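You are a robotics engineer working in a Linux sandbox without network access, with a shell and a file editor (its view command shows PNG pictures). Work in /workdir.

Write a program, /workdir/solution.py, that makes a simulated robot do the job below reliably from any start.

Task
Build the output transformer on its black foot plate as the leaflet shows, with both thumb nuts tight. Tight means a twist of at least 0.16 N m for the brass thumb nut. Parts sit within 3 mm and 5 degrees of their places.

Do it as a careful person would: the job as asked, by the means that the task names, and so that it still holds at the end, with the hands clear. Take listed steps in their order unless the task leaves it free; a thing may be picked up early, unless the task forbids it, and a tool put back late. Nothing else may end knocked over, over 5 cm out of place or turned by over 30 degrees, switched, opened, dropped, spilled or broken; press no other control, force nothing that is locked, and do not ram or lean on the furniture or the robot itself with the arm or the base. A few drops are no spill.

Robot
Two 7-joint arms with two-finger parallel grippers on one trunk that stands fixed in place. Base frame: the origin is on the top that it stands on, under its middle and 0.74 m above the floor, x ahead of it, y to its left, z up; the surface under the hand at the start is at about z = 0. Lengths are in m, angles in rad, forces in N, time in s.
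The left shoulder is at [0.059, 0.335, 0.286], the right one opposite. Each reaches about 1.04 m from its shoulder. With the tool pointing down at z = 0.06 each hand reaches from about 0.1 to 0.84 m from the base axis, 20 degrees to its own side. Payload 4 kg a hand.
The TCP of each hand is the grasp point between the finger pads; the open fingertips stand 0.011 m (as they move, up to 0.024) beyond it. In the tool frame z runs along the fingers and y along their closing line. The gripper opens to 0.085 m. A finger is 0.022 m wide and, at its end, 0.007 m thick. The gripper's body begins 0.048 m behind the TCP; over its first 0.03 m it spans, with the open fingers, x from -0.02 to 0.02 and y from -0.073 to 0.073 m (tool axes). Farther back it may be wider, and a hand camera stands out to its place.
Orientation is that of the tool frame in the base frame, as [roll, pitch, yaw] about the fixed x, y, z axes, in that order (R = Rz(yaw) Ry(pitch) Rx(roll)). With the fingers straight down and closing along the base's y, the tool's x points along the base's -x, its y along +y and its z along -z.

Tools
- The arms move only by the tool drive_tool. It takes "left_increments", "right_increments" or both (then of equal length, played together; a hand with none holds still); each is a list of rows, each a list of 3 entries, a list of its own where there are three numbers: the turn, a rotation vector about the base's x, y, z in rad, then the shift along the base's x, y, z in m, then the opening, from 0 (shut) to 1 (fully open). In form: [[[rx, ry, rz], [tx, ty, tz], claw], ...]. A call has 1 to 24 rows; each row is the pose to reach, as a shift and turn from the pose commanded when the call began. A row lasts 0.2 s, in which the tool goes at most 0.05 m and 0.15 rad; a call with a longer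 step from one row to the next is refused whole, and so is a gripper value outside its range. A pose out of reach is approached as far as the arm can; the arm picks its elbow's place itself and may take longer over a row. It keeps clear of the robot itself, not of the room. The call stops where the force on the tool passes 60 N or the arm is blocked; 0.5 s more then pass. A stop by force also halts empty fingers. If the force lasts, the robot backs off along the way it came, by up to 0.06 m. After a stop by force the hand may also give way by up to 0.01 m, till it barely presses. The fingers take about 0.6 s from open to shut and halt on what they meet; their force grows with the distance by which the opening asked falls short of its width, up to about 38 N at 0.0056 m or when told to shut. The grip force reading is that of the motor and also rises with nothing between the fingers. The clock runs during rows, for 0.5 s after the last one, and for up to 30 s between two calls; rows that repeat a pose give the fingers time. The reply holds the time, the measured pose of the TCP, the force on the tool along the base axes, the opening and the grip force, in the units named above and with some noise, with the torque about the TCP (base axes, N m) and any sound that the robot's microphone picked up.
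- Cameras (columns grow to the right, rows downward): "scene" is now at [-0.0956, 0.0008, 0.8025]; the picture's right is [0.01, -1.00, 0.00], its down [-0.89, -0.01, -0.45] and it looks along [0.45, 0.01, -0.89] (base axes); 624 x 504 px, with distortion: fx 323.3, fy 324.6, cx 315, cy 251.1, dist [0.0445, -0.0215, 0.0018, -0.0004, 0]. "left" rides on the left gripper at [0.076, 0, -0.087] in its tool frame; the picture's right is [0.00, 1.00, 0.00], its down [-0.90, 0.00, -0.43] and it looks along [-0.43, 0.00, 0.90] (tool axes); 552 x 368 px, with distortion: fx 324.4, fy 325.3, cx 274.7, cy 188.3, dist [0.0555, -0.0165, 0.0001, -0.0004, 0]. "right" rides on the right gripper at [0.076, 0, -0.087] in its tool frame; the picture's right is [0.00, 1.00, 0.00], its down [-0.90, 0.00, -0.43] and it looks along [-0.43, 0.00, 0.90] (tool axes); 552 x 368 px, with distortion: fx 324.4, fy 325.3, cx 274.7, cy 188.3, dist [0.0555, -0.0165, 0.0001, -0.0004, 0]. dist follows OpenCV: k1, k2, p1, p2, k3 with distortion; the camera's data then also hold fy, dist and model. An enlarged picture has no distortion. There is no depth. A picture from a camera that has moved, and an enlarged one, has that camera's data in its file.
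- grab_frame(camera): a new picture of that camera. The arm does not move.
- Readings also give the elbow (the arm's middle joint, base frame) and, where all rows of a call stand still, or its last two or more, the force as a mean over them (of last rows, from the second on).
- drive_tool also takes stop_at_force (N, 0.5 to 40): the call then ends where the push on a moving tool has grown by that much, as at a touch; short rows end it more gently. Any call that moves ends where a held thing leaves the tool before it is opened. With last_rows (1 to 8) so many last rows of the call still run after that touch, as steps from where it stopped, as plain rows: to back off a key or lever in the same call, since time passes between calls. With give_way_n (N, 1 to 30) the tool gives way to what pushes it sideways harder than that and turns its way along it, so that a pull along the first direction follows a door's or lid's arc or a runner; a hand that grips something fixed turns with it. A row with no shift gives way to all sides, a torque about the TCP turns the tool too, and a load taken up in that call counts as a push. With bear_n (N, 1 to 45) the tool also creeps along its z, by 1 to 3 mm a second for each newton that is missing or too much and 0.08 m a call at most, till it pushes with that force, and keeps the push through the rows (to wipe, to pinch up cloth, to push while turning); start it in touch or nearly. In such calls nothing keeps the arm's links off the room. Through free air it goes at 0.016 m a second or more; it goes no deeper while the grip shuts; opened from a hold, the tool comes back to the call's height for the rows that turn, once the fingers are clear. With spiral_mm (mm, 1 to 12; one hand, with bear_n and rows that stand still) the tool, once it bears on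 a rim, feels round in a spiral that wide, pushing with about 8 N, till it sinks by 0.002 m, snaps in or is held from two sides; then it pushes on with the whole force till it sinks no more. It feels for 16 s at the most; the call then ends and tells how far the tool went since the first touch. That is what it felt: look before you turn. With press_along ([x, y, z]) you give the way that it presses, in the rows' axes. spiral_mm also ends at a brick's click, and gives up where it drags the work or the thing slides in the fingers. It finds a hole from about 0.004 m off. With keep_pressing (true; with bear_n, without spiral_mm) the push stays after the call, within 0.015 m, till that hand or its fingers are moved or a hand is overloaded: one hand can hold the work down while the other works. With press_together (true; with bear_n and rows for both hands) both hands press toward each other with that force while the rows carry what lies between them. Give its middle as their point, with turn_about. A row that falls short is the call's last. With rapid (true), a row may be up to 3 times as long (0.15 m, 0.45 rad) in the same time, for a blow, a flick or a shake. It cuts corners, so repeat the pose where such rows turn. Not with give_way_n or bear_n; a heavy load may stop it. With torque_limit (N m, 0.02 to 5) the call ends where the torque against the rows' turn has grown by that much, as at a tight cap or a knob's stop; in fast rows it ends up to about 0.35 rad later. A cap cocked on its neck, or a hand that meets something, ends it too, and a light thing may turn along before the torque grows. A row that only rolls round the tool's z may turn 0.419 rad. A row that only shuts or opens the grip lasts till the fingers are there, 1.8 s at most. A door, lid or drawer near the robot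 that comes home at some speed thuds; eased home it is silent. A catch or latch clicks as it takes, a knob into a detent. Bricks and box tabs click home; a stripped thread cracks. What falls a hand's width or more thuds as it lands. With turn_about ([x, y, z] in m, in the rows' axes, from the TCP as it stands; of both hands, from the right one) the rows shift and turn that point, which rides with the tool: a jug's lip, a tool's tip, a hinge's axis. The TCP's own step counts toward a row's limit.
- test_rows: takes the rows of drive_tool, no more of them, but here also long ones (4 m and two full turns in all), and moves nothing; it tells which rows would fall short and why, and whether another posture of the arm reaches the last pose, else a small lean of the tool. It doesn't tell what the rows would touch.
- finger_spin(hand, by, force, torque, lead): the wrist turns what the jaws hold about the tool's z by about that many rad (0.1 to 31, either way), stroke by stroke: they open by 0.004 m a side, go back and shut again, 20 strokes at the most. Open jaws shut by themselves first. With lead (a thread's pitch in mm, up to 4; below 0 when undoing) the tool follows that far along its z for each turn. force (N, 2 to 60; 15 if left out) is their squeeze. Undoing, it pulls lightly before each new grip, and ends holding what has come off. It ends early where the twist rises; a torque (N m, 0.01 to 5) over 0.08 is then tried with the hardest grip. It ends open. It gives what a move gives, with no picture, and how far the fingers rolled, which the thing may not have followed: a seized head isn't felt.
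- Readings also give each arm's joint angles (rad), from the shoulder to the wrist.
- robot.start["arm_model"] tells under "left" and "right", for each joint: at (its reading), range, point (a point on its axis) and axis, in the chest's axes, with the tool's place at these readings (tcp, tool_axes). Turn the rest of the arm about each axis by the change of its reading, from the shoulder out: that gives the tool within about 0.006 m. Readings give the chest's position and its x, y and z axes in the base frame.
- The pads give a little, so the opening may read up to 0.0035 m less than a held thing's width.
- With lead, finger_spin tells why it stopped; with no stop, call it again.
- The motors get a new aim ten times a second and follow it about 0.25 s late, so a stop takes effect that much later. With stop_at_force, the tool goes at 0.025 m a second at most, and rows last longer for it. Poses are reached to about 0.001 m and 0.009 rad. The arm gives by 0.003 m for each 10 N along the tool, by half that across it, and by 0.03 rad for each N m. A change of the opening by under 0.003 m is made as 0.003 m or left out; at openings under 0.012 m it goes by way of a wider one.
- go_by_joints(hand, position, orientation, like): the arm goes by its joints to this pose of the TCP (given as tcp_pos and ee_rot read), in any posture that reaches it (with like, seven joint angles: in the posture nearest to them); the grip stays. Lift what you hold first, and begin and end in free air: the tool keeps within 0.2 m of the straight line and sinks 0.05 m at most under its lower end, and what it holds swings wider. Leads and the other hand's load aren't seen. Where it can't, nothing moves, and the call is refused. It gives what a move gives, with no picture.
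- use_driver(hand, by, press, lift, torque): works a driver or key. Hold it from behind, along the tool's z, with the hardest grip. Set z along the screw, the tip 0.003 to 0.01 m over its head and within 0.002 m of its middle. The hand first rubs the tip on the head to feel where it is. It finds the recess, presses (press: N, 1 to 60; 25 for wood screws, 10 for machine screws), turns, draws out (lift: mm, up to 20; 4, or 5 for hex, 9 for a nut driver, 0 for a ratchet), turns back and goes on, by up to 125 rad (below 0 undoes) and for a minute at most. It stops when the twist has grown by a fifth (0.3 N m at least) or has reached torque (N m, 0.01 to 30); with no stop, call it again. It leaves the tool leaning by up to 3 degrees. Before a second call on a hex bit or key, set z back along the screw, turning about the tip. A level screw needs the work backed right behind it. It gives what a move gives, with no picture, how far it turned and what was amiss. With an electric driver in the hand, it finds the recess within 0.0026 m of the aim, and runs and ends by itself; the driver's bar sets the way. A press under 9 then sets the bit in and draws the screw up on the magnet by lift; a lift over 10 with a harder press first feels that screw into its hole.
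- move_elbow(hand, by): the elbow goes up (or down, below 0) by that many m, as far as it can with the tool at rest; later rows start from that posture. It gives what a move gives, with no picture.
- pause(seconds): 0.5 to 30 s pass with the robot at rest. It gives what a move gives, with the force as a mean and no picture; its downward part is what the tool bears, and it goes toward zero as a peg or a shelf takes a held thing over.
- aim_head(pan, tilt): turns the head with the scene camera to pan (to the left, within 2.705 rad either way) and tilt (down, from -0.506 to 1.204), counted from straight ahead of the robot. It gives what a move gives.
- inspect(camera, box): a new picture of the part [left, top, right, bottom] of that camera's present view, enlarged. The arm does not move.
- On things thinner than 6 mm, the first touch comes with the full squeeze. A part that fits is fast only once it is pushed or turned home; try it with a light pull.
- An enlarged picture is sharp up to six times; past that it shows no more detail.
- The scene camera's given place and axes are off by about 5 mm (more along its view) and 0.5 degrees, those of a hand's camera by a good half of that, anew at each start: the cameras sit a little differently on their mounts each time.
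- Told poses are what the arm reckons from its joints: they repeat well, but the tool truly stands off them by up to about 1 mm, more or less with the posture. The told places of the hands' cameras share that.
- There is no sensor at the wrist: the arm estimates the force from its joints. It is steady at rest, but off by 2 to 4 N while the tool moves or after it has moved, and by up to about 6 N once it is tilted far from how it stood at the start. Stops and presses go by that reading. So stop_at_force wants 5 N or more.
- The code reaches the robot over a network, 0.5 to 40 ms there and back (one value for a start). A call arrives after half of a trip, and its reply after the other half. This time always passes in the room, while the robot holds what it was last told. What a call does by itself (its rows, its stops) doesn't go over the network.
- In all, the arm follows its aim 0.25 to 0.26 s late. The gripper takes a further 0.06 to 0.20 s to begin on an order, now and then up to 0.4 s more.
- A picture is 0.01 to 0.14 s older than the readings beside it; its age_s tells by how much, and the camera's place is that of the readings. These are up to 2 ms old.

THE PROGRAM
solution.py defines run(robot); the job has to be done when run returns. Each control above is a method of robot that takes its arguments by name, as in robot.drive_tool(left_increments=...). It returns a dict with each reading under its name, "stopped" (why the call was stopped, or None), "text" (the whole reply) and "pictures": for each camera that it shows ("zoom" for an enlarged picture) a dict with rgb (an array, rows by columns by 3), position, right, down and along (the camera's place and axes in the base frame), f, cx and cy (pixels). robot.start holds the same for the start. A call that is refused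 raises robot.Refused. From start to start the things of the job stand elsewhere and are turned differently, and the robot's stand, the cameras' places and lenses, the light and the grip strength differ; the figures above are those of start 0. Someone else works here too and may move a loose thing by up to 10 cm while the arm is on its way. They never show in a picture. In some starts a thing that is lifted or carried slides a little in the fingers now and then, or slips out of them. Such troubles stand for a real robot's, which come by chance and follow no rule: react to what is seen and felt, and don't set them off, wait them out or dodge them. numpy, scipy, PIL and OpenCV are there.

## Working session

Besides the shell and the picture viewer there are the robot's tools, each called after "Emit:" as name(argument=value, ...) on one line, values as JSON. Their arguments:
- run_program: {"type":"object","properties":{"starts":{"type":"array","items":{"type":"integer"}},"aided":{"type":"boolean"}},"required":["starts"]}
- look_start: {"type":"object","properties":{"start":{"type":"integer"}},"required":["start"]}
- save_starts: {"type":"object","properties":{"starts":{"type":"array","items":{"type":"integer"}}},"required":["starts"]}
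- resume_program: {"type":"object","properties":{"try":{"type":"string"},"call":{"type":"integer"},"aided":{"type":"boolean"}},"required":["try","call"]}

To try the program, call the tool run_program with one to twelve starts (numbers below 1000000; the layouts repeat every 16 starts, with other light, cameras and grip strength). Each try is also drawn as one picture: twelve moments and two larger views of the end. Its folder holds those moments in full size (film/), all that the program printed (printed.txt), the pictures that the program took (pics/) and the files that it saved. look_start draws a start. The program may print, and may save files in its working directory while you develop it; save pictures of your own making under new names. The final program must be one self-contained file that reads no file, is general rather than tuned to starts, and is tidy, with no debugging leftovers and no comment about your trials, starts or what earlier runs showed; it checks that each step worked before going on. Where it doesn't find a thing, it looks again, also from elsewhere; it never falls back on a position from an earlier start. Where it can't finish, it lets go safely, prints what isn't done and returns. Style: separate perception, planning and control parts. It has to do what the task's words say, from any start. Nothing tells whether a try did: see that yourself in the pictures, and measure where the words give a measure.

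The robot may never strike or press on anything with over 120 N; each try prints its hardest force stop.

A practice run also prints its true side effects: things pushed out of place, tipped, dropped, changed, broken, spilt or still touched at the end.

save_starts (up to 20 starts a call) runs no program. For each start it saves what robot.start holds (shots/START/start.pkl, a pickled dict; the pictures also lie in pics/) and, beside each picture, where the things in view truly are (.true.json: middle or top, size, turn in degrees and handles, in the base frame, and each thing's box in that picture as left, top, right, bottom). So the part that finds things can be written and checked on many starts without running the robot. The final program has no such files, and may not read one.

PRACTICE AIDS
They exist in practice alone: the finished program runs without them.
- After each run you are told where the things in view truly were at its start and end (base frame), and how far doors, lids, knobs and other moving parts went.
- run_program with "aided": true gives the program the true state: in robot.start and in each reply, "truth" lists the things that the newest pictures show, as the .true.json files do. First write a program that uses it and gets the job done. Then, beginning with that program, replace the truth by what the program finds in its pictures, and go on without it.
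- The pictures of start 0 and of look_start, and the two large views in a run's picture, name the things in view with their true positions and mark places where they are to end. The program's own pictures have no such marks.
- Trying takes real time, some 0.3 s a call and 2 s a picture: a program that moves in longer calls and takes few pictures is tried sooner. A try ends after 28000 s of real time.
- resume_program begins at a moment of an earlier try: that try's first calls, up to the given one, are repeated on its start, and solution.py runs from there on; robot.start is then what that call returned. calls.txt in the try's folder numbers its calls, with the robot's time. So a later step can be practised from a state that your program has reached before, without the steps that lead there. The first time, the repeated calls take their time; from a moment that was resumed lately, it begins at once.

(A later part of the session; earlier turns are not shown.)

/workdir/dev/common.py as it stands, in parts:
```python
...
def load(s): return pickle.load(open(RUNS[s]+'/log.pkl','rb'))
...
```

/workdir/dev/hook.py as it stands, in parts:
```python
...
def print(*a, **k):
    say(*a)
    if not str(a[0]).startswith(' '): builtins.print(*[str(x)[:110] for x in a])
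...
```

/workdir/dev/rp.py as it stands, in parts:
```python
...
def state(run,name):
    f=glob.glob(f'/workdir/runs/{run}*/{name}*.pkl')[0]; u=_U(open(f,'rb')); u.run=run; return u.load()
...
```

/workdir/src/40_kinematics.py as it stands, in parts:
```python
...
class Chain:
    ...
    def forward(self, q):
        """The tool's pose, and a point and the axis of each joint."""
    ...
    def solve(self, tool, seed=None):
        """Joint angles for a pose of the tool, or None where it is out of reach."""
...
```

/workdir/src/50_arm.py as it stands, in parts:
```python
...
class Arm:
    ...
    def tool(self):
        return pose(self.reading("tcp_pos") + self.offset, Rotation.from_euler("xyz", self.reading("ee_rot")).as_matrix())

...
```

```bash
cd /workdir && cat src/30_vision.py; cat dev/hook.py dev/rp.py dev/x1.py dev/res.py dev/ed.py
```

```text
# ======================================================================================
# Perception: fitting a model's edges to pictures
# ======================================================================================

BINS = 8     # directions into which edges are sorted for a search
GLARE = 150  # how bright the weakest channel of a clipped pixel is when its colour is lost


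def camera_pose(picture):
    axes = np.column_stack([picture["right"], picture["down"], picture["along"]])
    return pose(picture["position"], Rotation.from_matrix(axes).as_matrix())


class View:
    """A picture without distortion, its camera, and the known things that can hide others in it."""

    def __init__(self, picture, correction=np.eye(4), blockers=()):
        rgb = np.asarray(picture["rgb"], np.float32)
        self.f, self.centre = picture["f"], np.array([picture["cx"], picture["cy"]])
        self.size = np.array(rgb.shape[1::-1])
        if picture.get("dist") is not None:
            wanted = np.array([[self.f, 0, self.centre[0]], [0, self.f, self.centre[1]], [0, 0, 1]])
            given = wanted.copy()
            given[1, 1] = picture["fy"]
            maps = cv2.initUndistortRectifyMap(given, np.array(picture["dist"]), None, wanted,
                                               tuple(self.size.tolist()), cv2.CV_32FC1)
            rgb = cv2.remap(rgb, *maps, cv2.INTER_CUBIC, borderMode=cv2.BORDER_REPLICATE)
        self.rgb = rgb
        self.gain = 150 / max(np.percentile(rgb[::4, ::4].mean(axis=2), 75), 40)
        self.told = camera_pose(picture)
        self.camera = self.told @ correction
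        self.blockers, self.slop = list(blockers), 0.2 * MM
        self.cache, self.unexplained = {}, np.ones(rgb.shape[:2], np.float32)

    @property
    def eye(self):
        return self.camera[:3, 3]

    def relative_to(self, T):
        """The same picture, with all places reckoned in the frame T."""
        view, back = copy.copy(self), inverse(T)
        view.camera, view.blockers = back @ self.camera, [(shape, back @ P) for shape, P in self.blockers]
        return view

    def without(self, known):
        """The same picture, with known things taken as hiding others and left out of searches."""
        view = copy.copy(self)
        view.blockers, view.cache, view.unexplained = self.blockers + list(known), {}, self.unexplained.copy()
        for shape, T in view.blockers:
            for solid in (solid for solid in shape.solids if solid.outlined):
                rim = solid.rim(3 * MM)
                points = apply(T, np.vstack([rim[0] + 2 * MM * rim[1] + s * solid.half[2] * EZ for s in SIDES]))
                if self.depth(points).min() > 0.02:
                    cv2.fillConvexPoly(view.unexplained, cv2.convexHull(self.project(points).astype(np.int32)), 0)
        return view

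    def project(self, points):
        c = (np.asarray(points) - self.eye) @ self.camera[:3, :3]
        return c[..., :2] / np.maximum(c[..., 2:], 0.01) * self.f + self.centre

    def depth(self, points):
        return np.maximum((np.asarray(points) - self.eye) @ self.camera[:3, 2], 0.01)

    def scale(self, point):
        """Pixels per metre at that point."""
        return self.f / float(self.depth(point))

    def on_plane(self, pixels, z):
        pixels = np.asarray(pixels, float)
        rays = np.concatenate([(pixels - self.centre) / self.f, np.ones_like(pixels[..., :1])], axis=-1)
        rays = rays @ self.camera[:3, :3].T
        toward = math.copysign(1, z - self.eye[2])
        return self.eye + rays * abs(z - self.eye[2]) / np.maximum(toward * rays[..., 2:], 0.05)

    def frames(self, pixels, margin=2):
        return ((pixels >= margin) & (pixels <= self.size - 1 - margin)).all(axis=-1)

    def blocked(self, points):
        hidden = np.zeros(len(points), bool)
        rays = points - self.eye
        for shape, T in self.blockers:
            share = np.clip(rays @ (T[:3, 3] - self.eye) / (rays * rays).sum(axis=1), 0, 1)
            near = ~hidden & (np.linalg.norm(self.eye + share[:, None] * rays - T[:3, 3], axis=1) < shape.reach)
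            if near.any():
                back = inverse(T)
                hidden[near] = shape.hides(apply(back, points[near]), apply(back, self.eye))
        return hidden

    def smoothed(self, sigma):
        level = max(0, round(2 * math.log2(sigma / 0.8)))
        if level not in self.cache:
            self.cache[level] = cv2.GaussianBlur(self.rgb * np.float32(self.gain), (0, 0), 0.8 * 2 ** (level / 2))
        return self.cache[level]

    def colours(self, points):
        pixels = self.project(points)
        pixels = np.round(pixels[self.frames(pixels)]).astype(int)
        return self.rgb[pixels[:, 1], pixels[:, 0]]

    def shrunk(self, cell):
        """The picture in cells of about that many pixels."""
        key = ("shrunk", max(0, round(3 * math.log2(cell))))
        if key not in self.cache:
            size = np.maximum(np.round(self.size / 2 ** (key[1] / 3)).astype(int), 8)
            self.cache[key] = cv2.resize(self.smoothed(0.8), tuple(size.tolist()), interpolation=cv2.INTER_AREA)
        return self.cache[key]

    def edge_maps(self, cell, faintest):
        """For cells of about that many pixels: how well an edge of each direction is borne out."""
        small = self.shrunk(cell)
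        key = ("edges", small.shape, faintest)
        if key not in self.cache:
            gx, gy = (cv2.Sobel(small, cv2.CV_32F, *order) / 8 for order in ((1, 0), (0, 1)))
            c, s = (gx * gx - gy * gy).sum(axis=2), 2 * (gx * gy).sum(axis=2)
            energy = np.hypot(c, s) + 1e-6
            strength = energy / (energy + max(faintest, 12 * np.median(energy)))
            strength *= cv2.resize(self.unexplained, small.shape[1::-1], interpolation=cv2.INTER_AREA)
            maps = []
            for k in range(BINS):
                agree = (1 + (c * math.cos(2 * math.pi * k / BINS) + s * math.sin(2 * math.pi * k / BINS)) / energy) / 2
                maps.append(cv2.GaussianBlur((strength * agree ** 6).astype(np.float32), (0, 0), 0.9))
            self.cache[key] = np.array(maps) - 0.5 * np.mean(maps, axis=0)
        return self.cache[key]

    def colour_map(self, cell, colour):
        """For cells of about that many pixels: how like the colour each is. Glare tells nothing."""
        small = self.shrunk(cell)
        key = ("colour", small.shape, colour)
        if key not in self.cache:
            likeness = np.where(glaring(small / self.gain), 0.7, 1 / (1 + stray(small, colour) ** 6))
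            self.cache[key] = likeness.astype(np.float32)
        return self.cache[key]


def glaring(rgb):
    return (rgb.max(axis=-1) > 245) & (rgb.min(axis=-1) > GLARE)


def stray(rgb, colour):
    """How far pixels are from a colour, in units of what the light can make of it."""
    red, green, blue = np.moveaxis(np.log(np.maximum(rgb, 1)), -1, 0)
    return np.hypot(red - green - colour[0], green - blue - colour[1]) / colour[2]


def outline(view, shape, T, use_blockers=True):
    """The edge points of a shape that a view shows: in the base frame, as pixels, and their normals."""
    points, tangents = shape.edges_seen_from(apply(inverse(T), view.eye))
    points, tangents = apply(T, points), tangents @ T[:3, :3].T
    pixels = view.project(points)
    along = view.project(points + 0.1 * MM * tangents) - pixels
    keep = np.linalg.norm(along, axis=1) > 0.25 * 0.1 * MM * view.f / view.depth(points)
    if use_blockers:
        keep &= view.frames(pixels, 3)
        keep[keep] = ~view.blocked(points[keep])
    along = unit(along[keep])
    return points[keep], pixels[keep], np.column_stack([-along[:, 1], along[:, 0]])


def nearest_edges(view, pixels, normals, reach, grain):
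    """How far along each normal (pixels) the likeliest edge of the picture lies; nan where there is none."""
    spacing = max(0.5, reach / 10, grain)
    image = view.smoothed(max(0.8, spacing))
    count = math.ceil(reach / spacing)
    steps = np.arange(-count - 2, count + 3) * spacing
    along = np.column_stack([normals[:, 1], -normals[:, 0]]) * max(1.5, 2 * spacing)
    lines = []
    for side in (-1, 0, 1):
        at = (pixels[:, None] + side * along[:, None] + steps[:, None] * normals[:, None]).astype(np.float32)
        lines.append(cv2.remap(image, at[..., 0], at[..., 1], cv2.INTER_CUBIC, borderMode=cv2.BORDER_REPLICATE))
    profile = sum(lines) / 3
    slope = np.linalg.norm(profile[:, 2:] - profile[:, :-2], axis=2)
    across = np.linalg.norm(lines[2] - lines[0], axis=2)[:, 2:-2] * spacing / max(1.5, 2 * spacing)
    before, here, after = slope[:, :-2], slope[:, 1:-1], slope[:, 2:]
    floor = 3.0 * max(1.0, math.sqrt(spacing / 0.5))
    peaks = (here >= before) & (here > after) & (here > floor) & (here > 2 * across)
    merit = peaks * here / (here + 4 * floor) * np.exp(-(steps[2:-2] / reach) ** 2)
    rows, best = np.arange(len(pixels)), merit.argmax(axis=1)
    a, b, c = before[rows, best], here[rows, best], after[rows, best]
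    offsets = steps[2:-2][best] + 0.5 * spacing * (a - c) / np.minimum(a - 2 * b + c, -1e-6)
    return np.where(merit[rows, best] > 0, offsets, np.nan)


def claimed_by_another(pixels, normals, offsets, gap):
    """Which of the edges found lie nearer to another edge of the model than to their own."""
    found = pixels + np.nan_to_num(offsets)[:, None] * normals
    along = np.column_stack([normals[:, 1], -normals[:, 0]])
    off = np.abs(found @ normals.T - (pixels * normals).sum(axis=1))
    beside = np.abs(found @ along.T - (pixels * along).sum(axis=1)) < gap
    rival = beside & (np.abs(normals @ normals.T) > 0.95) & (off < 0.7 * np.abs(offsets)[:, None] - 0.3)
    return rival.any(axis=1)


class Fit:
    """A pose that was found, the share of the model's edges (its ends above all) that bear it out, and how sure it is."""

    def __init__(self, T, quality, information):
        self.T, self.quality, self.information, self.merit = T, quality, information, None


def spread(shift, lift, tip, spin):
    """Standard deviations of a pose: level shift, height, tilt and heading."""
    return np.array([shift, shift, lift, tip, tip, spin])


def refine(shape, T, views, sigma, reach=2.5 * MM, finest=0.4 * MM):
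    """Draw the shape's edges on to those of the pictures, near the pose T. Each camera may be a little off."""
    expected, slips = T, np.zeros((len(views), 3))
    rounds = max(2, math.ceil(math.log(reach / finest) / math.log(1.45)))
    weights = np.diag(np.r_[sigma, np.repeat([view.slop for view in views], 3)] ** -2.0)
    step = np.zeros(len(weights))
    for now in [*np.geomspace(reach, finest, rounds), finest, finest]:
        step *= 0.15 / max(0.15, norm(step[3:6]))
        T, slips = nudged(T, step[:6]), slips + step[6:].reshape(-1, 3)
        terms = [edge_terms(view, shape, shifted(T, slip), now) for view, slip in zip(views, slips)]
        J, errors, limits, noise = [np.concatenate(column) for column in zip(*terms)]
        owners = np.repeat(np.eye(len(views)), [len(term[0]) for term in terms], axis=0)
        J = np.hstack([J, (owners[:, :, None] * J[:, None, :3]).reshape(len(J), slips.size)])
        errors = np.nan_to_num(errors, nan=1.0)
        pull, step = weights @ np.r_[difference(expected, T), -slips.ravel()], np.zeros(len(weights))
        for _ in range(4):
            trust = np.maximum(1 - ((errors - J @ step) / limits) ** 2, 0) ** 2
            weighted = J.T * trust / noise ** 2
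            information = weighted @ J
            step = np.linalg.solve(information + weights, weighted @ errors + pull)
    borne_out = np.abs(errors) < 0.6 * limits
    quality, ends = borne_out.sum() / max(len(J), 1), np.abs(J[:, :3] @ T[:3, 0]) > 0.6
    if ends.sum() > 15:
        quality = min(quality, borne_out[ends].mean() + 0.35)
    return Fit(T, float(quality), information[:6, :6])


def edge_terms(view, shape, T, reach):
    """For each edge point in view: its motion with the pose, its error, the error's limit and its noise (m)."""
    points, pixels, normals = outline(view, shape, T)
    if not len(points):
        return np.zeros((0, 6)), np.zeros(0), np.zeros(0), np.zeros(0)
    scale = view.f / view.depth(points)
    typical = float(np.median(scale))
    limit = max(reach * typical, 1.5 * shape.grain * typical, 1.3)
    offsets = nearest_edges(view, pixels, normals, limit, shape.grain * typical)
    offsets[claimed_by_another(pixels, normals, offsets, 0.55 * shape.step * typical)] = np.nan
    slant = (normals * (pixels - view.centre)).sum(axis=1) / view.f
    motion = np.column_stack([normals, -slant]) @ view.camera[:3, :3].T
    J = np.hstack([motion, np.cross(points - T[:3, 3], motion)])
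    noise = math.hypot(0.2 / typical, 0.04 * MM) * math.sqrt(max(len(points), 20) / 10)
    return J, offsets / scale, limit / scale, np.full(len(points), noise)


def search(view, shape, guesses, reach, cell, keep=4, colour=None, apart=0.0):
    """Slide each guessed pose over the picture, level and up to `reach` far; the best few that lie apart, with scores.

    Given a colour, the shape must be filled with it, and its edges must be borne out both along and across.
    """
    scale = view.scale(guesses[0][:3, 3])
    maps = view.edge_maps(cell * scale, min(150.0, 20 * (cell / MM) ** 2))
    if colour:
        maps = np.concatenate([maps, view.colour_map(cell * scale, colour)[None]])
    shrink = maps.shape[:0:-1] / view.size
    radius = math.ceil(reach * scale * shrink[0])
    maps = np.pad(maps, ((0, 0), (2 * radius, 2 * radius), (2 * radius, 2 * radius)))
    windows = np.lib.stride_tricks.sliding_window_view(maps, (2 * radius + 1,) * 2, axis=(1, 2))

    def mean_under(pixels, layers, most):
        thin = slice(None, None, 1 + len(pixels) // most)
        cells = np.round((pixels[thin] + 0.5) * shrink - 0.5).astype(int) + radius
        near = ((cells >= 0) & (cells < windows.shape[2:0:-1])).all(axis=1)
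        return windows[layers[thin][near], cells[near, 1], cells[near, 0]].sum(axis=0) / math.sqrt(max(1, near.sum() * len(near)))

    found = []
    for T in guesses:
        _, pixels, normals = outline(view, shape, T, use_blockers=False)
        angles = np.arctan2(normals[:, 1], normals[:, 0])
        layers = np.round(angles / math.pi * BINS).astype(int) % BINS
        if colour:
            lengthwise = np.cos(2 * angles - np.angle(np.exp(2j * angles).sum())) > 0
            along, across = (np.maximum(mean_under(pixels[which], layers[which], 70), 0) for which in (lengthwise, ~lengthwise))
            filled = mean_under(view.project(apply(T, shape.inside)), np.full(len(shape.inside), BINS), 23)
            scores = np.sqrt(along * across) * np.minimum(filled / 0.65, 1)
        else:
            scores = mean_under(pixels, layers, 150)
        row, column = np.unravel_index(scores.argmax(), scores.shape)
        pixel = view.project(T[:3, 3]) + (np.array([column, row]) - radius) / shrink
        if scores[row, column] > 0:
            found.append((float(scores[row, column]), pose(view.on_plane(pixel, T[2, 3]), T[:3, :3])))
    best = []
    for score, T in sorted(found, key=lambda item: -item[0]):
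        if len(best) < keep and all(norm(difference(T, other) * np.repeat([1, shape.reach], 3)) > apart for _, other in best):
            best.append((score, T))
    return best


def candidates(shape, guesses, views, sigma, reach, cell=1.0 * MM, keep=4, finest=0.4 * MM, colour=None):
    """The fits that a search from these guesses in the first view leads to."""
    leads = search(views[0], shape, guesses, reach, cell, keep, colour, 2.5 * cell) if guesses else []
    return [refine(shape, T, views, sigma, 2.5 * cell, finest) for _, T in leads]


def locate(*arguments, **options):
    """The best of the candidates, or None."""
    return max(candidates(*arguments, **options), key=lambda fit: fit.quality, default=None)


def calibrate(sightings):
    """A hand camera's true place on its mount, from fits of the foot plate seen from several sides."""
    slop = np.diag(spread(0.25 * MM, 0.25 * MM, 0.001, 0.001) ** 2)
    whiten = [np.linalg.cholesky(np.linalg.inv(np.linalg.inv(fit.information + np.eye(6)) + slop)).T
              for _, fit in sightings]
    level = on_table(sightings[0][1].T)

    def misfit(x):
        correction, foot = pose(x[:3], rot(x[3:6])), nudged(level, x[6:])
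        errors = [w @ difference(view.told @ correction @ inverse(view.camera) @ fit.T, foot)
                  for w, (view, fit) in zip(whiten, sightings)]
        return np.concatenate(errors + [x[:6] / spread(4 * MM, 7 * MM, 0.008, 0.008),
                                        x[6:] / spread(1, 0.7 * MM, 0.001, 1)])

    x = least_squares(misfit, np.zeros(12), x_scale=MM, loss="soft_l1", f_scale=2).x
    return pose(x[:3], rot(x[3:6])), nudged(level, x[6:])


# ---- development hooks (not part of the final program)
import pickle, time, traceback, os
np.set_printoptions(precision=2, suppress=True, linewidth=200)
DEV = dict(n=0, fits=[], t0=time.time(), link=None, truth={})
def _draw(view, shape, T, text):
    w = 480; s = w / view.rgb.shape[1]
    im = cv2.resize(np.clip(view.rgb, 0, 255).astype(np.uint8), None, fx=s, fy=s, interpolation=cv2.INTER_AREA)
    if T is not None:
        for u in outline(view, shape, T)[1]:
            cv2.circle(im, tuple(np.round(((u + .5) * s - .5) * 16).astype(int).tolist()), 10, (255, 0, 255), -1, cv2.LINE_AA, 4)
    cv2.putText(im, text, (2, 12), 0, .42, (0, 0, 0), 3); cv2.putText(im, text, (2, 12), 0, .42, (255, 255, 255), 1)
    os.makedirs('fits', exist_ok=True); cv2.imwrite('fits/%03d.jpg' % DEV['n'], im[..., ::-1]); DEV['n'] += 1
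import builtins
def say(*a):
    with open('log.txt', 'a') as f: builtins.print('%6.1f' % DEV['link'].readings['t'], *a, file=f)
def print(*a, **k):
    say(*a)
    if not str(a[0]).startswith(' '): builtins.print(*[str(x)[:110] for x in a])
_depth = [0]
def _wrap_fit(name, get):
    f = globals()[name]
    def g(*a, **k):
        _depth[0] += 1; t = time.time()
        try: r = f(*a, **k)
        finally: _depth[0] -= 1
        if not _depth[0]:
            shape, T0, views = get(a)
            n0 = DEV['n']; os.makedirs('args', exist_ok=True)
            with open('args/%03d.pkl' % n0, 'wb') as fh: _P(fh).dump((name, a, k, r))
            for v in views[:4]: _draw(v, shape, T0 if r is None else r.T, '%d %s q%.2f' % (DEV['n'], name, -1 if r is None else r.quality))
            if r is None: say('  ', name, '#%d' % n0, None)
            else: say('  ', name, '#%d' % n0, 'q%.2f' % r.quality + ('' if r.merit is None else ' m%.2f' % r.merit), 'at', r.T[:3, 3] * 1e3, 'moved', difference(r.T, T0) * 1e3, '%.1fs' % (time.time() - t))
        return r
    globals()[name] = g
_wrap_fit('refine', lambda a: (a[0], a[1], a[2]))
_wrap_fit('locate', lambda a: (a[0], a[1][len(a[1]) // 2], a[2]))
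_wrap_fit('follow', lambda a: (a[0].shape, a[1], a[2][:1]))
_wrap_fit('find_known', lambda a: (a[0], a[1], a[2]))
_wrap_fit('find_near_seat', lambda a: (a[0].shape, a[1], a[2]))
_pick = pick_out
def pick_out(sights, world, *a):
    _depth[0] += 1; t = time.time(); before = list(world.loose)
    try: _pick(sights, world, *a)
    finally: _depth[0] -= 1
    say('   pick_out', a[:2], len(sights), '%.1fs' % (time.time() - t), [(p.kind.name, (p.T[:3, 3] * 1e3).round().tolist(), round(math.degrees(math.acos(min(1, p.T[2, 2]))))) for p in world.loose if p not in before], 'missing', [k.name for k in world.missing()])
_forget = forget_moved
def forget_moved(views, world):
    _depth[0] += 1; before = list(world.loose)
    try: _forget(views, world)
    finally: _depth[0] -= 1
    say('   forgot', [(p.kind.name, (p.T[:3, 3] * 1e3).round().tolist()) for p in before if p not in world.loose])
_wrap_fit('find_in_hand', lambda a: (a[0].shape, a[1], a[2]))
_call = Link.call
def _logged(self, name, **k):
    DEV['link'] = self; DEV['calls'] = DEV.get('calls', 0) + 1
    q0 = self.readings.get(str(k.get('hand')) + '_joint angles')
    try: r = _call(self, name, **k)
    except Setback:
        say('   REFUSED', name, q0, {a: np.array(b) for a, b in k.items()}); DEV['calls'] -= 1; raise
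    if name == 'finger_spin': say('   SPIN', k['hand'], np.array(q0), '->', np.array(r[k['hand'] + '_joint angles']), 'elbow', r[k['hand'] + '_elbow'], 'strokes', r['strokes'])
    for t in r.get('truth', []): DEV['truth'][(t['name'], tuple(t['centre']))] = t
    if name in ('drive_tool', 'go_by_joints', 'finger_spin'):
        h = k.get('hand') or ('left' if 'left_increments' in k else 'right')
        opts = {a: b for a, b in k.items() if a in ('stop_at_force', 'bear_n', 'spiral_mm')}
        if r['stopped'] or opts or VERBOSE or (name == 'drive_tool' and abs(r[h + '_joint angles'][2]) > .25):
            say('     [%d]' % DEV['calls'], name, h[0], opts or '', np.array(r[h + '_tcp_pos']) * 1e3, 'F', r[h + '_ft_force'], 'w', r[h + '_grip_width'], np.array(r[h + '_joint angles']) if VERBOSE or abs(r[h + '_joint angles'][2]) > .25 else 'q3 %.2f' % r[h + '_joint angles'][2], r['stopped'] or '')
    return r
Link.call = _logged
_plan = Planner.plan
def _plan_logged(self, part, goals, lean, shunned):
    t = time.time(); g = _plan(self, part, goals, lean, shunned)
    say('   plan', part.kind.name, len(goals), None if g is None else (g.arm.side, 'cost %.2f' % g.cost, 'tilt %.0f' % math.degrees(tilt_of(g.tool)), 'yaw %.0f' % math.degrees(heading(g.tool)), 'open %.0f' % (g.opening * 1e3), (inverse(g.tool) @ part.T)[:3, 3] * 1e3), '%.1fs' % (time.time() - t))
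    return g
Planner.plan = _plan_logged
_init = Setback.__init__
def _setback(self, *a):
    _init(self, *a); say('!! SETBACK', *a)
Setback.__init__ = _setback
VERBOSE = False
_CONST = {n: v for n, v in list(globals().items()) if isinstance(v, (Kind, Shape))}
View.__getstate__ = lambda self: {**self.__dict__, 'cache': {}}
View.__copy__ = lambda self: (lambda v: (v.__dict__.update(self.__dict__), v)[1])(View.__new__(View))
class _P(pickle.Pickler):
    def persistent_id(self, o):
        if isinstance(o, Step): return ('step', STEPS.index(o))
        if isinstance(o, (Kind, Shape)):
            for n, v in _CONST.items():
                if v is o: return ('c', n)
                if isinstance(v, Kind) and v.shape is o: return ('s', n)
        if o is DEV['link'].robot: return ('robot', '')
        if isinstance(o, np.ndarray) and o.dtype == np.float32 and o.ndim == 3 and o.shape[2] == 3 and o.shape[0] > 300: return ('png', cv2.imencode('.png', np.clip(o + .5, 0, 255).astype(np.uint8))[1].tobytes())
        if isinstance(o, np.ndarray) and o.dtype == np.float32 and o.ndim == 2 and o.shape[0] > 300: return ('png', cv2.imencode('.png', o.astype(np.uint8))[1].tobytes())
        if isinstance(o, type) and globals().get(o.__name__) is o and o.__module__ == Kind.__module__: return ('t', o.__name__)
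class _U(pickle.Unpickler):
    def persistent_load(self, k):
        if k[0] == 'png': return cv2.imdecode(np.frombuffer(k[1], np.uint8), -1).astype(np.float32)
        return STEPS[k[1]] if k[0] == 'step' else DEV['robot'] if k[0] == 'robot' else globals()[k[1]].shape if k[0] == 's' else globals()[k[1]]
def save_state(b, tag):
    with open('state_%s_%d.pkl' % (tag, DEV['calls']), 'wb') as f: _P(f).dump(b)
def load_state(robot, path):
    DEV['robot'] = robot; b = _U(open(path, 'rb')).load(); DEV['link'] = b.pilot.link; b.pilot.link.readings = robot.start; DEV['calls'] = int(path[:-4].split('_')[-1])
    return b

def _staged(name):
    f = getattr(Builder, name)
    def g(self, *a):
        tag = STEPS.index(a[0]) if a else 14
        say('STEP', tag, a[0].kind.name if a else name, DEV['calls']); save_state(self, tag)
        return f(self, *a)
    setattr(Builder, name, g)
_staged('advance'); _staged('fasten')
_run = run
RESUME = None
def run(robot):
    try:
        if RESUME and robot.start['t'] > 0:
            b = load_state(robot, RESUME)
            try: b.build()
            except Setback as e: print('gave up', e)
            b.stand_down()
        else: _run(robot)
    except Exception:
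        say(traceback.format_exc()); print(traceback.format_exc().splitlines()[-1])
    print('sim %.0f s, real %.0f s' % (DEV['link'].readings['t'], time.time() - DEV['t0']))
# helpers to load states / recorded fit arguments of a run offline
exec(open('/workdir/dev/common.py').read())
import pickle,os
_CONST = {n: v for n, v in list(globals().items()) if isinstance(v, (Kind, Shape))}
class _U(pickle.Unpickler):
    run=None
    def persistent_load(self, k):
        if k[0]=='png': return cv2.imdecode(np.frombuffer(k[1],np.uint8),-1).astype(np.float32)
        if k[0]=='cache': return {}
        if k[0]=='ones': return np.ones(k[1],np.float32)
        return STEPS[k[1]] if k[0] == 'step' else None if k[0] == 'robot' else globals()[k[1]].shape if k[0] == 's' else globals()[k[1]]
def state(run,name):
    f=glob.glob(f'/workdir/runs/{run}*/{name}*.pkl')[0]; u=_U(open(f,'rb')); u.run=run; return u.load()
def args(run,n): return state(run,'args/%03d'%n)
def cpic(run,call):
    d=glob.glob(f'/workdir/runs/{run}*')[0]
    calls=[int(l.split()[0]) for l in open(d+'/calls.txt') if l[0].isdigit() and ('inspect' in l or 'grab' in l)]
    ns=sorted(int(os.path.basename(f).split('_')[0]) for f in glob.glob(d+'/pics/*.png')); ns=[n for n in ns if n]
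    return pic(run,ns[calls.index(call)])
def names(w):
    n={id(w.table):'table',id(w.board):'board',id(w.mast):'mast',id(w.clutter):'clutter',id(w.foot):'foot'}
    return lambda t: n.get(id(t)) or (t.kind.name if hasattr(t,'kind') else 'base' if t in w.bases else 'leaflet' if t in w.leaflets else 'stand' if t in w.stands else 'wall')
def hits(pl,tool,opening,part):
    nm=names(pl.world)
    return sorted({nm(t)+':'+l for t in pl.world.things(part) for l,s,r in (('f',fingers(opening),FINGER_ROOM),('p',PALM,PALM_ROOM)) if collide(s,tool,t.shape,t.T,r+t.margin)})
def why(b,part,goals,lean):
    pl=b.planner; kind=part.kind; c=collections.Counter()
    for cost,R,width in sorted(pl.orientations(part,goals,lean),key=lambda i:i[0]):
        out=[]
        for arm in pl.arms:
            mid=pose(part.T[:3,3]-R[:,2]*(fingertip(width)-kind.depths[0]),R); ready=backed_off(mid,READY)
            if pl.posture(arm,aloft(ready,FULL_OPENING),ready,mid) is None: out.append('reach' if arm.chain.solve(mid) is None else 'links'); continue
            g=list(itertools.islice(pl.grips(arm,part,R,width),1))
            if g: out.append('GRIP place=%s'%(any(pl.placings(arm,g[0][1],part,inverse(g[0][0].tool)@part.T,width,goals,lean,6))))
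            else: out.append(hits(pl,shifted(mid,R[:,2]*(kind.depths[-1]-kind.depths[0])),width+5*MM,part)+['rdy']+hits(pl,ready,width,part))
        print('%.2f w%.0f z'%(cost,width*1e3),R[:,2],'x',R[:,0],out)

VERBOSE = True
def run(robot):
    b = load_state(robot, '/workdir/runs/023_start7/' + sorted((f for f in os.listdir('/workdir/runs/023_start7') if f.startswith('state_0_')), key=lambda f: int(f[8:-4]))[2])
    try: b.advance(STEPS[0])
    except Setback as e: pass
RESUME='/workdir/runs/018_start2/state_12_477.pkl'
def sub(p,a,b,n=1):
    p='/workdir/src/'+p if '/' not in p else p
    s=open(p).read(); assert s.count(a)>=1,(p,a); open(p,'w').write(s.replace(a,b) if n==0 else s.replace(a,b,n))
def cut(p,a,b,new):
    "replace from the start of a up to (not including) b"
    p='/workdir/src/'+p if '/' not in p else p
    s=open(p).read(); i=s.index(a); j=s.index(b,i) if b else len(s); open(p,'w').write(s[:i]+new+s[j:])
```

Emit:
resume_program(try="023_start7", call=101)

```text
start 7: the program ran to its end; ended at 272 s after 22 calls; force stops 0; side effects: none; picture: runs/024_start7/film.png
truly, at the start (base frame, m): three-legged core middle [0.132, 0.068, 0.012], turned 92.0 degrees; insulating washer middle [0.225, -0.117, 0.024], turned -90.0 degrees; red coil middle [0.155, 0.235, 0.011], turned 91.0 degrees; insulating washer middle [0.31, -0.117, 0.024], turned -90.0 degrees; yellow coil middle [0.26, 0.395, 0.015], turned 26.0 degrees; insulating washer middle [0.395, -0.117, 0.024], turned -90.0 degrees; red coil middle [0.321, 0.499, 0.006], turned -50.0 degrees; core bar middle [0.441, 0.407, 0.016], turned 136.0 degrees; steel clamp middle [0.385, 0.235, 0.022], turned -90.0 degrees; ceramic spacer middle [0.215, 0.242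, 0.017], turned 164.0 degrees; ceramic spacer middle [0.423, -0.2, 0.008], turned -122.0 degrees; brown terminal board middle [0.385, 0.055, 0.028], turned -90.0 degrees; brass thumb nut middle [0.176, 0.156, 0.016], turned 18.0 degrees; brass thumb nut middle [0.436, -0.025, 0.016], turned 22.0 degrees; transformer kit board middle [0.31, 0.145, 0.012], turned -90.0 degrees; transformer leaflet middle [0.596, 0.158, 0.133], turned -89.0 degrees
truly, at the end (base frame, m): three-legged core middle [0.51, -0.151, 0.028], turned -90.0 degrees; insulating washer middle [0.225, -0.117, 0.024], turned -90.0 degrees; red coil middle [0.155, 0.235, 0.011], turned 91.0 degrees; insulating washer middle [0.31, -0.117, 0.024], turned -90.0 degrees; yellow coil middle [0.26, 0.395, 0.015], turned 26.0 degrees; insulating washer middle [0.395, -0.117, 0.024], turned -90.0 degrees; red coil middle [0.321, 0.499, 0.006], turned -50.0 degrees; core bar middle [0.441, 0.407, 0.016], turned 136.0 degrees; steel clamp middle [0.385, 0.235, 0.022], turned -90.0 degrees; ceramic spacer middle [0.215, 0.242, 0.017], turned 164.0 degrees; ceramic spacer middle [0.423, -0.2, 0.008], turned -122.0 degrees; brown terminal board middle [0.385, 0.055, 0.028], turned -90.0 degrees; brass thumb nut middle [0.176, 0.156, 0.016], turned 18.0 degrees; brass thumb nut middle [0.436, -0.025, 0.016], turned 22.0 degrees; yellow duster middle [0.245, -0.306, 0.018], its own corners [[0.292, -0.28, 0.001], [0.333, -0.357, 0.012], [0.157, -0.313, 0.001], [0.138, -0.232, 0.002]], 24% lying open; transformer leaflet middle [0.596, 0.158, 0.133], turned -89.0 degrees
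```

```bash
cd /workdir && cut -c1-220 runs/024_start7/log.txt; python - <<'E'
import pickle
s=pickle.load(open('shots/7/start.pkl','rb'))
print(s['arm_model']['right']['range'])
E
```

```text
 228.0 STEP 0 core 101
 228.0    plan core 1 None 0.0s
 228.0    plan core 32 ('right', 'cost 5.01', 'tilt 60', 'yaw -45', 'open 36', array([ 0.  ,  0.  , 32.12])) 2.1s
 231.9      [102] go_by_joints l  [429.2 -88.  320.5] F [1.6, -1.9, 0.2] w 0.0626 [ 1.16  0.74 -0.02  0.92  0.62  1.72  1.2 ] 
 234.2      [103] go_by_joints l  [530.5 158.2 439.4] F [0.2, -1.2, -0.7] w 0.0626 [ 0.52  0.27 -0.02  1.19  0.31  1.46  1.2 ] 
 236.5      [104] go_by_joints l  [469.7 370.1 558.9] F [0.0, -3.1, 1.1] w 0.0626 [-0.07 -0.2   0.02  1.45  0.01  1.2   1.2 ] 
 244.7      [105] go_by_joints r  [ 422.3 -125.2  156.3] F [-2.2, 0.5, 2.3] w 0.0626 [ 1.17  0.75  0.02  1.92  1.01  1.25 -2.68] 
 245.6      [106] drive_tool r  [ 422.4 -125.3  156.8] F [-2.3, 0.4, 2.7] w 0.0853 [ 1.17  0.75  0.02  1.92  1.01  1.25 -2.68] 
 245.6    follow #0 q0.89 m0.99 at [ 509.42 -150.24   42.  ] moved [-0.58 -0.24 -0.    0.61 -0.15 -4.23] 0.3s
 245.6    plan core 1 None 0.0s
 245.6    plan core 32 ('right', 'cost 4.82', 'tilt 60', 'yaw -45', 'open 36', array([ 0.  , -0.  , 32.12])) 2.0s
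 249.3      [108] drive_tool r  [453.8 -94.1  88. ] F [-2.1, 0.3, 2.2] w 0.0853 [ 1.15  0.96  0.04  1.75  1.02  1.21 -2.69] 
 249.3    follow #1 q0.92 m1.02 at [ 509.47 -150.29   42.  ] moved [ 0.04 -0.05  0.    0.21 -0.29  1.18] 0.2s
 249.3    follow #2 q0.90 m1.00 at [ 509.45 -150.27   42.  ] moved [-0.02  0.02  0.   -0.16  0.25 -0.74] 0.3s
 251.3      [110] drive_tool r  [ 471.4 -111.8   72.8] F [-2.0, 0.8, 2.3] w 0.0364 [ 1.12  0.98  0.07  1.78  1.07  1.14 -2.72] 
 253.2      [111] drive_tool r {'stop_at_force': 9} [ 491.3 -130.8   57.9] F [-2.4, 1.6, 2.8] w 0.0364 [ 1.08  1.    0.1   1.81  1.12  1.07 -2.75] 
 254.3      [112] drive_tool r  [ 490.7 -130.7   59. ] F [-3.7, 0.7, 3.3] w 0.0241 [ 1.08  1.    0.1   1.8   1.12  1.08 -2.75] 
 255.2      [113] drive_tool r  [ 490.9 -130.4   78.1] F [-1.8, 2.1, -3.8] w 0.0241 [ 1.07  0.95  0.1   1.82  1.11  1.09 -2.71] 
 256.8      [114] drive_tool r  [ 490.5 -130.6  202.3] F [-1.9, 1.7, -3.8] w 0.0241 [ 1.05  0.69  0.07  1.8   1.04  1.24 -2.46] 
 256.8    find_in_hand #3 q0.96 at [-0.79 -0.39 33.03] moved [ 0.07 -0.39  0.71 -6.68  0.78  3.07] 0.1s
 256.8    plan core 1 ('right', 'cost 0.27', 'tilt 0', 'yaw -90', 'open 36', array([ 0.  ,  0.  , 20.12])) 0.2s
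 260.7      [116] go_by_joints r  [ 361.5 -221.4  226.4] F [-0.7, 0.2, -4.0] w 0.0241 [ 0.55  0.36  0.03  1.77  0.19  1.35 -1.81] 
 263.8      [117] go_by_joints r  [ 510.  -166.9  197.9] F [-0.4, -1.3, -6.0] w 0.0241 [ 0.01  0.49 -0.01  1.73 -0.63  1.   -1.23] 
 265.3      [118] drive_tool r  [ 510.4 -168.4   96. ] F [0.6, -0.2, -6.8] w 0.0241 [-0.04  0.67 -0.07  1.84 -0.74  0.76 -1.01] 
 267.2      [119] drive_tool r {'stop_at_force': 7} [ 510.  -166.3   63.8] F [-0.2, -0.6, -6.3] w 0.0241 [-0.05  0.74 -0.09  1.85 -0.78  0.69 -0.94] 
 268.8      [120] drive_tool r {'stop_at_force': 7} [ 509.6 -167.8   55.8] F [0.9, -0.1, -6.0] w 0.0241 [-0.05  0.76 -0.1   1.85 -0.78  0.68 -0.93] 
 269.7      [121] drive_tool r  [ 509.8 -167.8   56.1] F [0.9, 0.6, -0.4] w 0.0295 [-0.05  0.76 -0.1   1.85 -0.78  0.68 -0.93] 
 270.6      [122] drive_tool r  [ 509.5 -168.1   76. ] F [0.9, -0.7, -0.9] w 0.0295 [-0.04  0.71 -0.08  1.84 -0.76  0.72 -0.97] 
 271.9      [123] drive_tool r  [ 509.4 -168.1  168.5] F [0.7, 0.2, -0.5] w 0.0295 [ 0.    0.54 -0.01  1.77 -0.66  0.93 -1.15] 
[[-3.05433, 3.05433], [-2.19911, 2.19911], [-3.05433, 3.05433], [0.03491, 2.53073], [-3.05433, 3.05433], [-2.04204, 2.04204], [-3.05433, 3.05433]]
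```

```bash
cd /workdir && ls runs/023_start7/state_0* ; sed -n '/STEP 0/,/STEP 1/p' runs/023_start7/log.txt | grep -v follow | cut -c1-230 | head -60; sed -n 100,125p runs/023_start7/calls.txt | cut -c1-200
```

```text
runs/023_start7/state_0_101.pkl
runs/023_start7/state_0_122.pkl
runs/023_start7/state_0_58.pkl
runs/023_start7/state_0_79.pkl
 141.1 STEP 0 core 58
 141.1    plan core 1 None 0.0s
 141.1    plan core 32 None 0.1s
 141.1    plan core 32 ('right', 'cost 0.54', 'tilt 0', 'yaw 92', 'open 68', array([-8.  , -0.  , 15.74])) 0.4s
 153.6    plan core 1 None 0.0s
 153.6    plan core 32 None 0.0s
 153.6    plan core 32 ('right', 'cost 0.44', 'tilt 0', 'yaw 92', 'open 68', array([-8.  ,  0.  , 15.74])) 0.3s
 159.3      [68] drive_tool r {'stop_at_force': 9} [132.4  76.1  27. ] F [0.7, -0.4, 0.0] w 0.068 q3 -0.04 
 163.2    find_in_hand #51 q0.94 at [-8.    0.17 15.96] moved [-0.14  0.17 -0.21 -0.42  1.45 -0.26] 0.0s
 163.2    plan core 1 None 0.0s
 163.2    plan core 32 ('left', 'cost 5.21', 'tilt 52', 'yaw -133', 'open 66', array([ 0.  ,  0.  , 15.74])) 2.4s
 170.9      [75] drive_tool r {'stop_at_force': 7} [295.8  -4.1  43.9] F [-0.8, 0.6, -4.5] w 0.0562 q3 -0.02 
 172.2      [76] drive_tool r {'stop_at_force': 7} [297.   -3.7  37.2] F [-1.4, 0.3, -4.8] w 0.0562 q3 -0.02 
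 175.6 STEP 0 core 79
 175.6    plan core 1 None 0.0s
 175.6    plan core 32 ('left', 'cost 5.21', 'tilt 52', 'yaw -133', 'open 66', array([ 0.  ,  0.  , 15.74])) 3.2s
 192.8    plan core 1 None 0.0s
 192.8    plan core 32 ('left', 'cost 5.17', 'tilt 52', 'yaw -133', 'open 68', array([-8.  ,  0.  , 18.74])) 2.7s
 200.5      [88] drive_tool l {'stop_at_force': 9} [298.1  -1.1  39.8] F [-2.8, 0.2, -1.9] w 0.0684 q3 -0.12 
 204.7    find_in_hand #55 q0.96 at [-9.    0.29 19.96] moved [-0.44  0.29  0.12 -1.33  3.55  0.27] 0.1s
 204.7    plan core 1 None 0.0s
 204.7    plan core 32 None 0.1s
 204.7    plan core 1 None 0.0s
 204.7    plan core 32 ('right', 'cost 5.01', 'tilt 60', 'yaw -45', 'open 36', array([ 0.  ,  0.  , 32.12])) 1.9s
 223.5      [97] drive_tool l {'stop_at_force': 7} [ 495.8 -164.3   59.7] F [2.0, -1.7, -6.4] w 0.0562 q3 -0.00 
 224.8      [98] drive_tool l {'stop_at_force': 7} [ 495.9 -163.3   52.3] F [2.2, -3.1, -5.5] w 0.0562 q3 0.00 
 228.0 STEP 0 core 101
 228.0    plan core 1 None 0.0s
 228.0    plan core 32 ('right', 'cost 5.01', 'tilt 60', 'yaw -45', 'open 36', array([ 0.  ,  0.  , 32.12])) 1.9s
 245.5    plan core 1 None 0.0s
 245.5    plan core 32 ('right', 'cost 4.82', 'tilt 60', 'yaw -45', 'open 36', array([ 0.  ,  0.  , 32.12])) 2.3s
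 253.6      [111] drive_tool r {'stop_at_force': 9} [ 490.6 -130.    58.5] F [-2.3, 0.3, 1.8] w 0.0364 q3 0.09 
 257.6    find_in_hand #59 q0.95 at [ 0.18 -0.31 32.47] moved [ 0.45 -0.31  0.21 -3.48  0.4   2.31] 0.1s
 257.6    plan core 1 ('right', 'cost 0.30', 'tilt 0', 'yaw 45', 'open 36', array([ 0.  ,  0.  , 20.12])) 0.3s
 269.0      [119] drive_tool r {'stop_at_force': 7} [ 495.7 -149.9   69.9] F [-0.3, 12.2, 1.6] w 0.0241 q3 -0.79 stopped in row 7 (right hand): the arm was blocked (upper arm on something outside); the commanded pose is now the me
 272.1 !! SETBACK the right arm stopped short: None
 272.1 Setback: the right arm stopped short: None
 274.4 STEP 0 core 122
 274.4    plan core 1 ('right', 'cost 0.36', 'tilt 1', 'yaw -133', 'open 36', array([ 0.  ,  0.  , 20.12])) 0.3s
 280.0    plan core 1 ('right', 'cost 0.28', 'tilt 0', 'yaw -134', 'open 36', array([-0.  ,  0.  , 20.12])) 0.3s
 286.0      [129] drive_tool r {'stop_at_force': 9} [ 506.3 -140.3   48.2] F [0.2, -0.2, 1.4] w 0.0364 q3 0.03 
 290.0    find_in_hand #63 q0.97 at [ 0.09 -0.07 19.5 ] moved [ 0.5  -0.07 -0.3   0.17 -1.54  1.07] 0.1s
 294.7    find_known #64 q0.84 at [249.4  145.65   0.57] moved [-0.1  -0.19  0.53 -0.24  1.12  0.05] 0.9s
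 294.7    find_in_hand #66 q0.93 at [-0.18 -0.02 19.04] moved [-0.27  0.05 -0.46  1.25 -3.36 -1.82] 0.1s
 298.7    find_in_hand #67 q0.91 at [-0.32 -0.66 19.07] moved [-0.14 -0.64  0.03 -1.01  3.08 -0.13] 0.1s
 299.5    aim error [-0.37 -1.02 -0.95  1.49 -0.35 -2.1 ]
 299.5    find_in_hand #68 q0.93 at [-0.34 -0.3  19.47] moved [-0.02  0.36  0.4   0.24 -0.44 -0.09] 0.1s
 300.4    aim error [-0.29 -0.03  0.55  1.27 -0.23 -2.15]
 300.4    find_in_hand #69 q0.93 at [-0.07 -0.43 19.32] moved [ 0.26  0.05  0.05 -0.72  1.23 -0.28] 0.1s
 301.2    aim error [ 0.42  0.36 -0.14  1.68 -0.47 -2.24]
 302.9      [147] drive_tool r {'stop_at_force': 7} [249.8 145.4  62.8] F [-0.4, 0.4, -3.0] w 0.0241 q3 0.03 
 303.6      [148] drive_tool r {'stop_at_force': 7} [249.9 145.5  62.8] F [0.2, 0.1, -0.4] w 0.0241 q3 0.02 
 311.5    find_known #70 q0.87 at [249.03 145.49  43.08] moved [-0.44 -0.13 -0.49  0.98  0.18  2.8 ] 0.5s
 311.5    seated core 0.87 [-0.44 -0.13 -0.49  0.98  0.18  2.8 ]
 311.5 STEP 1 washer 156
100 226.7 s drive_tool
101 228.0 s drive_tool
102 231.6 s go_by_joints
103 234.1 s go_by_joints
104 236.4 s go_by_joints
105 244.5 s go_by_joints
106 245.5 s drive_tool
107 245.5 s inspect
108 249.5 s drive_tool
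109 249.5 s inspect
110 251.7 s drive_tool
111 253.6 s drive_tool
112 254.7 s drive_tool
113 256.1 s drive_tool
114 257.6 s drive_tool
115 257.6 s inspect
116 261.8 s go_by_joints
117 265.0 s go_by_joints
118 266.9 s drive_tool
119 269.0 s drive_tool
120 270.6 s drive_tool
121 272.1 s drive_tool
122 274.4 s drive_tool
123 278.7 s go_by_joints
124 280.0 s drive_tool
125 280.0 s inspect
```

```bash
cd /workdir && cat > /tmp/t.py <<'E'
exec(open('/workdir/dev/rp.py').read())
np.set_printoptions(precision=2,suppress=True,linewidth=200)
b=state('023_start7','state_0_122')
arm=b.pilot.arms[1]; ch=arm.chain
print(arm.joints, arm.tool)
def pinv_go(q,shift,w=1.0,n=30):
    q=q.copy()
    for i in range(n):
        T,p,a=ch.forward(q)
        J=np.hstack([np.cross(a,T[:3,3]-p),w*a]).T
        q+=np.linalg.pinv(J)@np.r_[shift/n,0,0,0]
    return q
print(pinv_go(np.array([0.01,0.49,-0.01,1.73,-0.63,1.,-1.23]),np.array([0,0,-.142])))
print(pinv_go(np.array([1.15,0.96,0.04,1.75,1.02,1.21,-2.69]),np.array([.037,-.037,-.03])))
T=arm.tool.copy()
for z in (.2,.15,.1,.07,.055):
    T[2,3]=z; print(z,ch.solve(T))
T[2,3]=.2; print(pinv_go(ch.solve(T),np.array([0,0,-.13])))
E
python /tmp/t.py
```

```text
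[ 0.17  0.33 -0.02  2.14 -0.9   0.34 -1.74] [[-0.61 -0.71  0.36  0.5 ]
 [-0.62  0.71  0.34 -0.16]
 [-0.5  -0.02 -0.87  0.17]
 [ 0.    0.    0.    1.  ]]
[-0.05  0.75 -0.1   1.85 -0.78  0.67 -0.95]
[ 1.08  1.01  0.09  1.79  1.12  1.09 -2.74]
0.2 [ 0.19  0.27  0.    2.1  -0.71  0.42 -1.94]
0.15 [ 0.19  0.37  0.    2.17 -1.08  0.31 -1.54]
0.1 [ 0.19  0.5   0.    2.22 -1.67  0.27 -0.93]
0.07 [ 0.19  0.59  0.    2.24 -2.01  0.3  -0.58]
0.055 [ 0.19  0.63  0.    2.24 -2.15  0.33 -0.43]
[-0.35  0.74 -0.76  2.22 -0.98 -0.23 -1.5 ]
```

```bash
cd /workdir && for r in 023_start7 023_start14 021_start4 021_start10; do echo == $r; sed -n '/STEP 12/,$p' runs/$r/log.txt | grep -E 'spun|gap|STEP|SETB|touch' | cut -c1-200; done | head -150
```

```text
== 023_start7
 823.4 STEP 12 thumb nut 599
 866.7    touch [-0.37 -0.14  5.55]
 930.7    spun 3.8 None 17.802
 966.7    gap 3.5 -1.66
 966.7 STEP 13 thumb nut 638
 999.1    touch [-0.   -0.14  4.59]
1061.4    spun 3.8 None 15.882
1084.2    gap 4.2 -2.57
1084.2 STEP 14 fasten 677
1151.7    spun 3.6 None 15.882
1167.9    gap 1.4 -2.57
1191.8    spun 0.8 None 5.027
1203.3    gap 0.7 -2.57
1278.4    spun 2.9 None 17.802
1307.8    gap 0.6 -1.66
1375.4    spun 2 None 12.566
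1391.2    gap 0.0 -1.66
1459.3    spun 2 None 12.566
1474.8    gap 0.5 -2.57
1550.9    spun 2 None 12.566
1566.8    gap 0.0 -1.66
1637.8    spun 2 None 7.557
1647.9    gap 0.6 -2.57
1725.9    spun 2 None 12.566
1741.8    gap 0.0 -1.66
1808.0    spun 2 None 12.566
1823.5    gap 0.7 -2.57
1889.0    spun 2 None 12.566
1904.9    gap -0.1 -1.66
1947.0    spun 2 it turns too hard, or the strokes slip, at about 0.35 N m 3.997
1957.6    gap 0.8 -2.57
1957.6 !! SETBACK the thumb nuts don't get tight
1958.5 STEP 14 fasten 825
2025.7    spun 2 None 12.566
2041.6    gap 0.1 -1.66
2116.4    spun 2 None 11.764
2129.1    gap 0.8 -2.57
2196.1    spun 2 None 12.566
2211.9    gap 0.0 -1.66
2285.9    spun 2 None 12.566
2301.2    gap 0.6 -2.57
2369.4    spun 2 None 12.566
2385.3    gap 0.0 -1.66
2467.4    spun 2 None 9.599
2487.2    gap 0.7 -2.57
2558.7    spun 2 it turns too hard, or the strokes slip, at about 0.32 N m 9.076
2575.5    gap -0.2 -1.66
2644.0    spun 2 None 12.566
2659.2    gap 0.8 -2.57
2659.2 !! SETBACK the thumb nuts don't get tight
2660.1 STEP 14 fasten 937
2725.3    spun 2 None 12.566
2741.2    gap -0.1 -1.66
2813.1    spun 2 None 12.566
2828.4    gap 0.6 -2.57
2893.2    spun 2 None 12.566
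2908.8    gap -0.1 -1.66
2979.3    spun 2 None 12.566
2994.8    gap 0.7 -2.57
3061.2    spun 2 it turns too hard, or the strokes slip, at about 0.33 N m 8.639
3077.0    gap -0.2 -1.66
3149.2    spun 2 None 12.566
3164.3    gap 0.7 -2.57
3248.8    spun 2 it turns too hard, or the strokes slip, at about 0.39 N m 11.345
3261.3    gap -0.3 -1.66
3329.4    spun 2 None 12.566
3344.9    gap 0.7 -2.57
3344.9 !! SETBACK the thumb nuts don't get tight
3345.8 STEP 14 fasten 1048
3416.8    spun 2 None 9.163
3432.1    gap -0.1 -1.66
3500.3    spun 2 None 12.566
3515.9    gap 0.4 -2.57
3591.5    spun 2 None 11.519
3620.8    gap -0.2 -1.66
3691.0    spun 2 None 12.566
3706.6    gap 0.7 -2.57
3767.2    spun 2 it turns too hard, or the strokes slip, at about 0.32 N m 9.844
3784.4    gap -0.1 -1.66
3855.8    spun 2 None 9.599
3871.5    gap 0.9 -2.57
3930.2    spun 2 it turns too hard, or the strokes slip, at about 0.38 N m 7.679
3960.3    gap -0.3 -1.66
4030.8    spun 2 it turns too hard, or the strokes slip, at about 0.33 N m 8.046
4043.8    gap 0.8 -2.57
4043.8 !! SETBACK the thumb nuts don't get tight
4044.8 STEP 14 fasten 1164
4116.8    spun 2 it turns too hard, or the strokes slip, at about 0.32 N m 11.519
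4131.5    gap -0.1 -1.66
4201.4    spun 2 it turns too hard, or the strokes slip, at about 0.36 N m 8.029
4215.4    gap 0.9 -2.57
4264.1    spun 2 it turns too hard, or the strokes slip, at about 0.34 N m 6.807
4292.6    gap 0.0 -1.66
4336.8    spun 2 it turns too hard, or the strokes slip, at about 0.33 N m 4.904
4350.5    gap 0.6 -2.57
4415.3    spun 2 None 12.566
4431.1    gap -0.1 -1.66
4504.4    spun 2 None 10.629
4514.1    gap 0.8 -2.57
4576.3    spun 2 it turns too hard, or the strokes slip, at about 0.32 N m 9.39
4592.4    gap -0.2 -1.66
4637.8    spun 2 it turns too hard, or the strokes slip, at about 0.37 N m 4.904
4650.8    gap 0.5 -2.57
4650.8 !! SETBACK the thumb nuts don't get tight
4651.7 STEP 14 fasten 1277
4725.2    spun 2 None 10.367
4743.6    gap -0.1 -1.66
4788.1    spun 2 it turns too hard, or the strokes slip, at about 0.36 N m 4.904
4800.9    gap 0.7 -2.57
4874.2    spun 2 it turns too hard, or the strokes slip, at about 0.38 N m 9.39
4890.4    gap -0.1 -1.66
4930.9    spun 2 it turns too hard, or the strokes slip, at about 0.37 N m 3.421
4938.6    gap 0.6 -2.57
== 023_start14
 632.4 STEP 12 thumb nut 536
 662.6    touch [-0.14  0.25  5.82]
 728.4    spun 3.8 None 17.977
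 756.4    gap 3.5 -1.84
 756.4 STEP 13 thumb nut 572
 795.0 STEP 13 thumb nut 591
 828.1    touch [-0.15 -0.23  6.52]
 891.6    spun 3.8 None 17.104
 917.1    gap 3.4 -0.5
 917.1 STEP 14 fasten 630
 984.2    spun 2.8 None 17.104
1004.4    gap 0.9 -0.5
1079.9    spun 2.9 None 17.977
1101.8    gap 0.7 -1.84
1126.7    spun 2 the twist at the wrist rose to the torque asked for 4.887
1159.9    gap -0.2 -1.84
1191.4    spun 2 the twist at the wrist rose to the torque asked for 2.88
1207.2    gap 0.2 -0.5
1248.9    spun 2 the twist at the wrist rose to the torque asked for 5.637
1262.4    gap 0.2 -1.84
1285.8    spun 2 the twist at the wrist rose to the torque asked for 0.035
1290.7    gap 0.1 -0.5
== 021_start4
 645.6 STEP 12 thumb nut 545
 674.7    touch [0.02 0.07 5.13]
 735.9    spun 3.8 None 14.312
 753.1    gap 3.8 -2.63
 753.1 STEP 13 thumb nut 579
 793.1    touch [ 0.   -0.16  4.69]
 856.2    spun 3.8 None 14.661
 875.3    gap 4.1 -1.71
 875.3 STEP 14 fasten 622
 942.0    spun 3.5 None 14.661
 956.4    gap 1.6 -1.71
 993.4    spun 1.0 None 6.283
```

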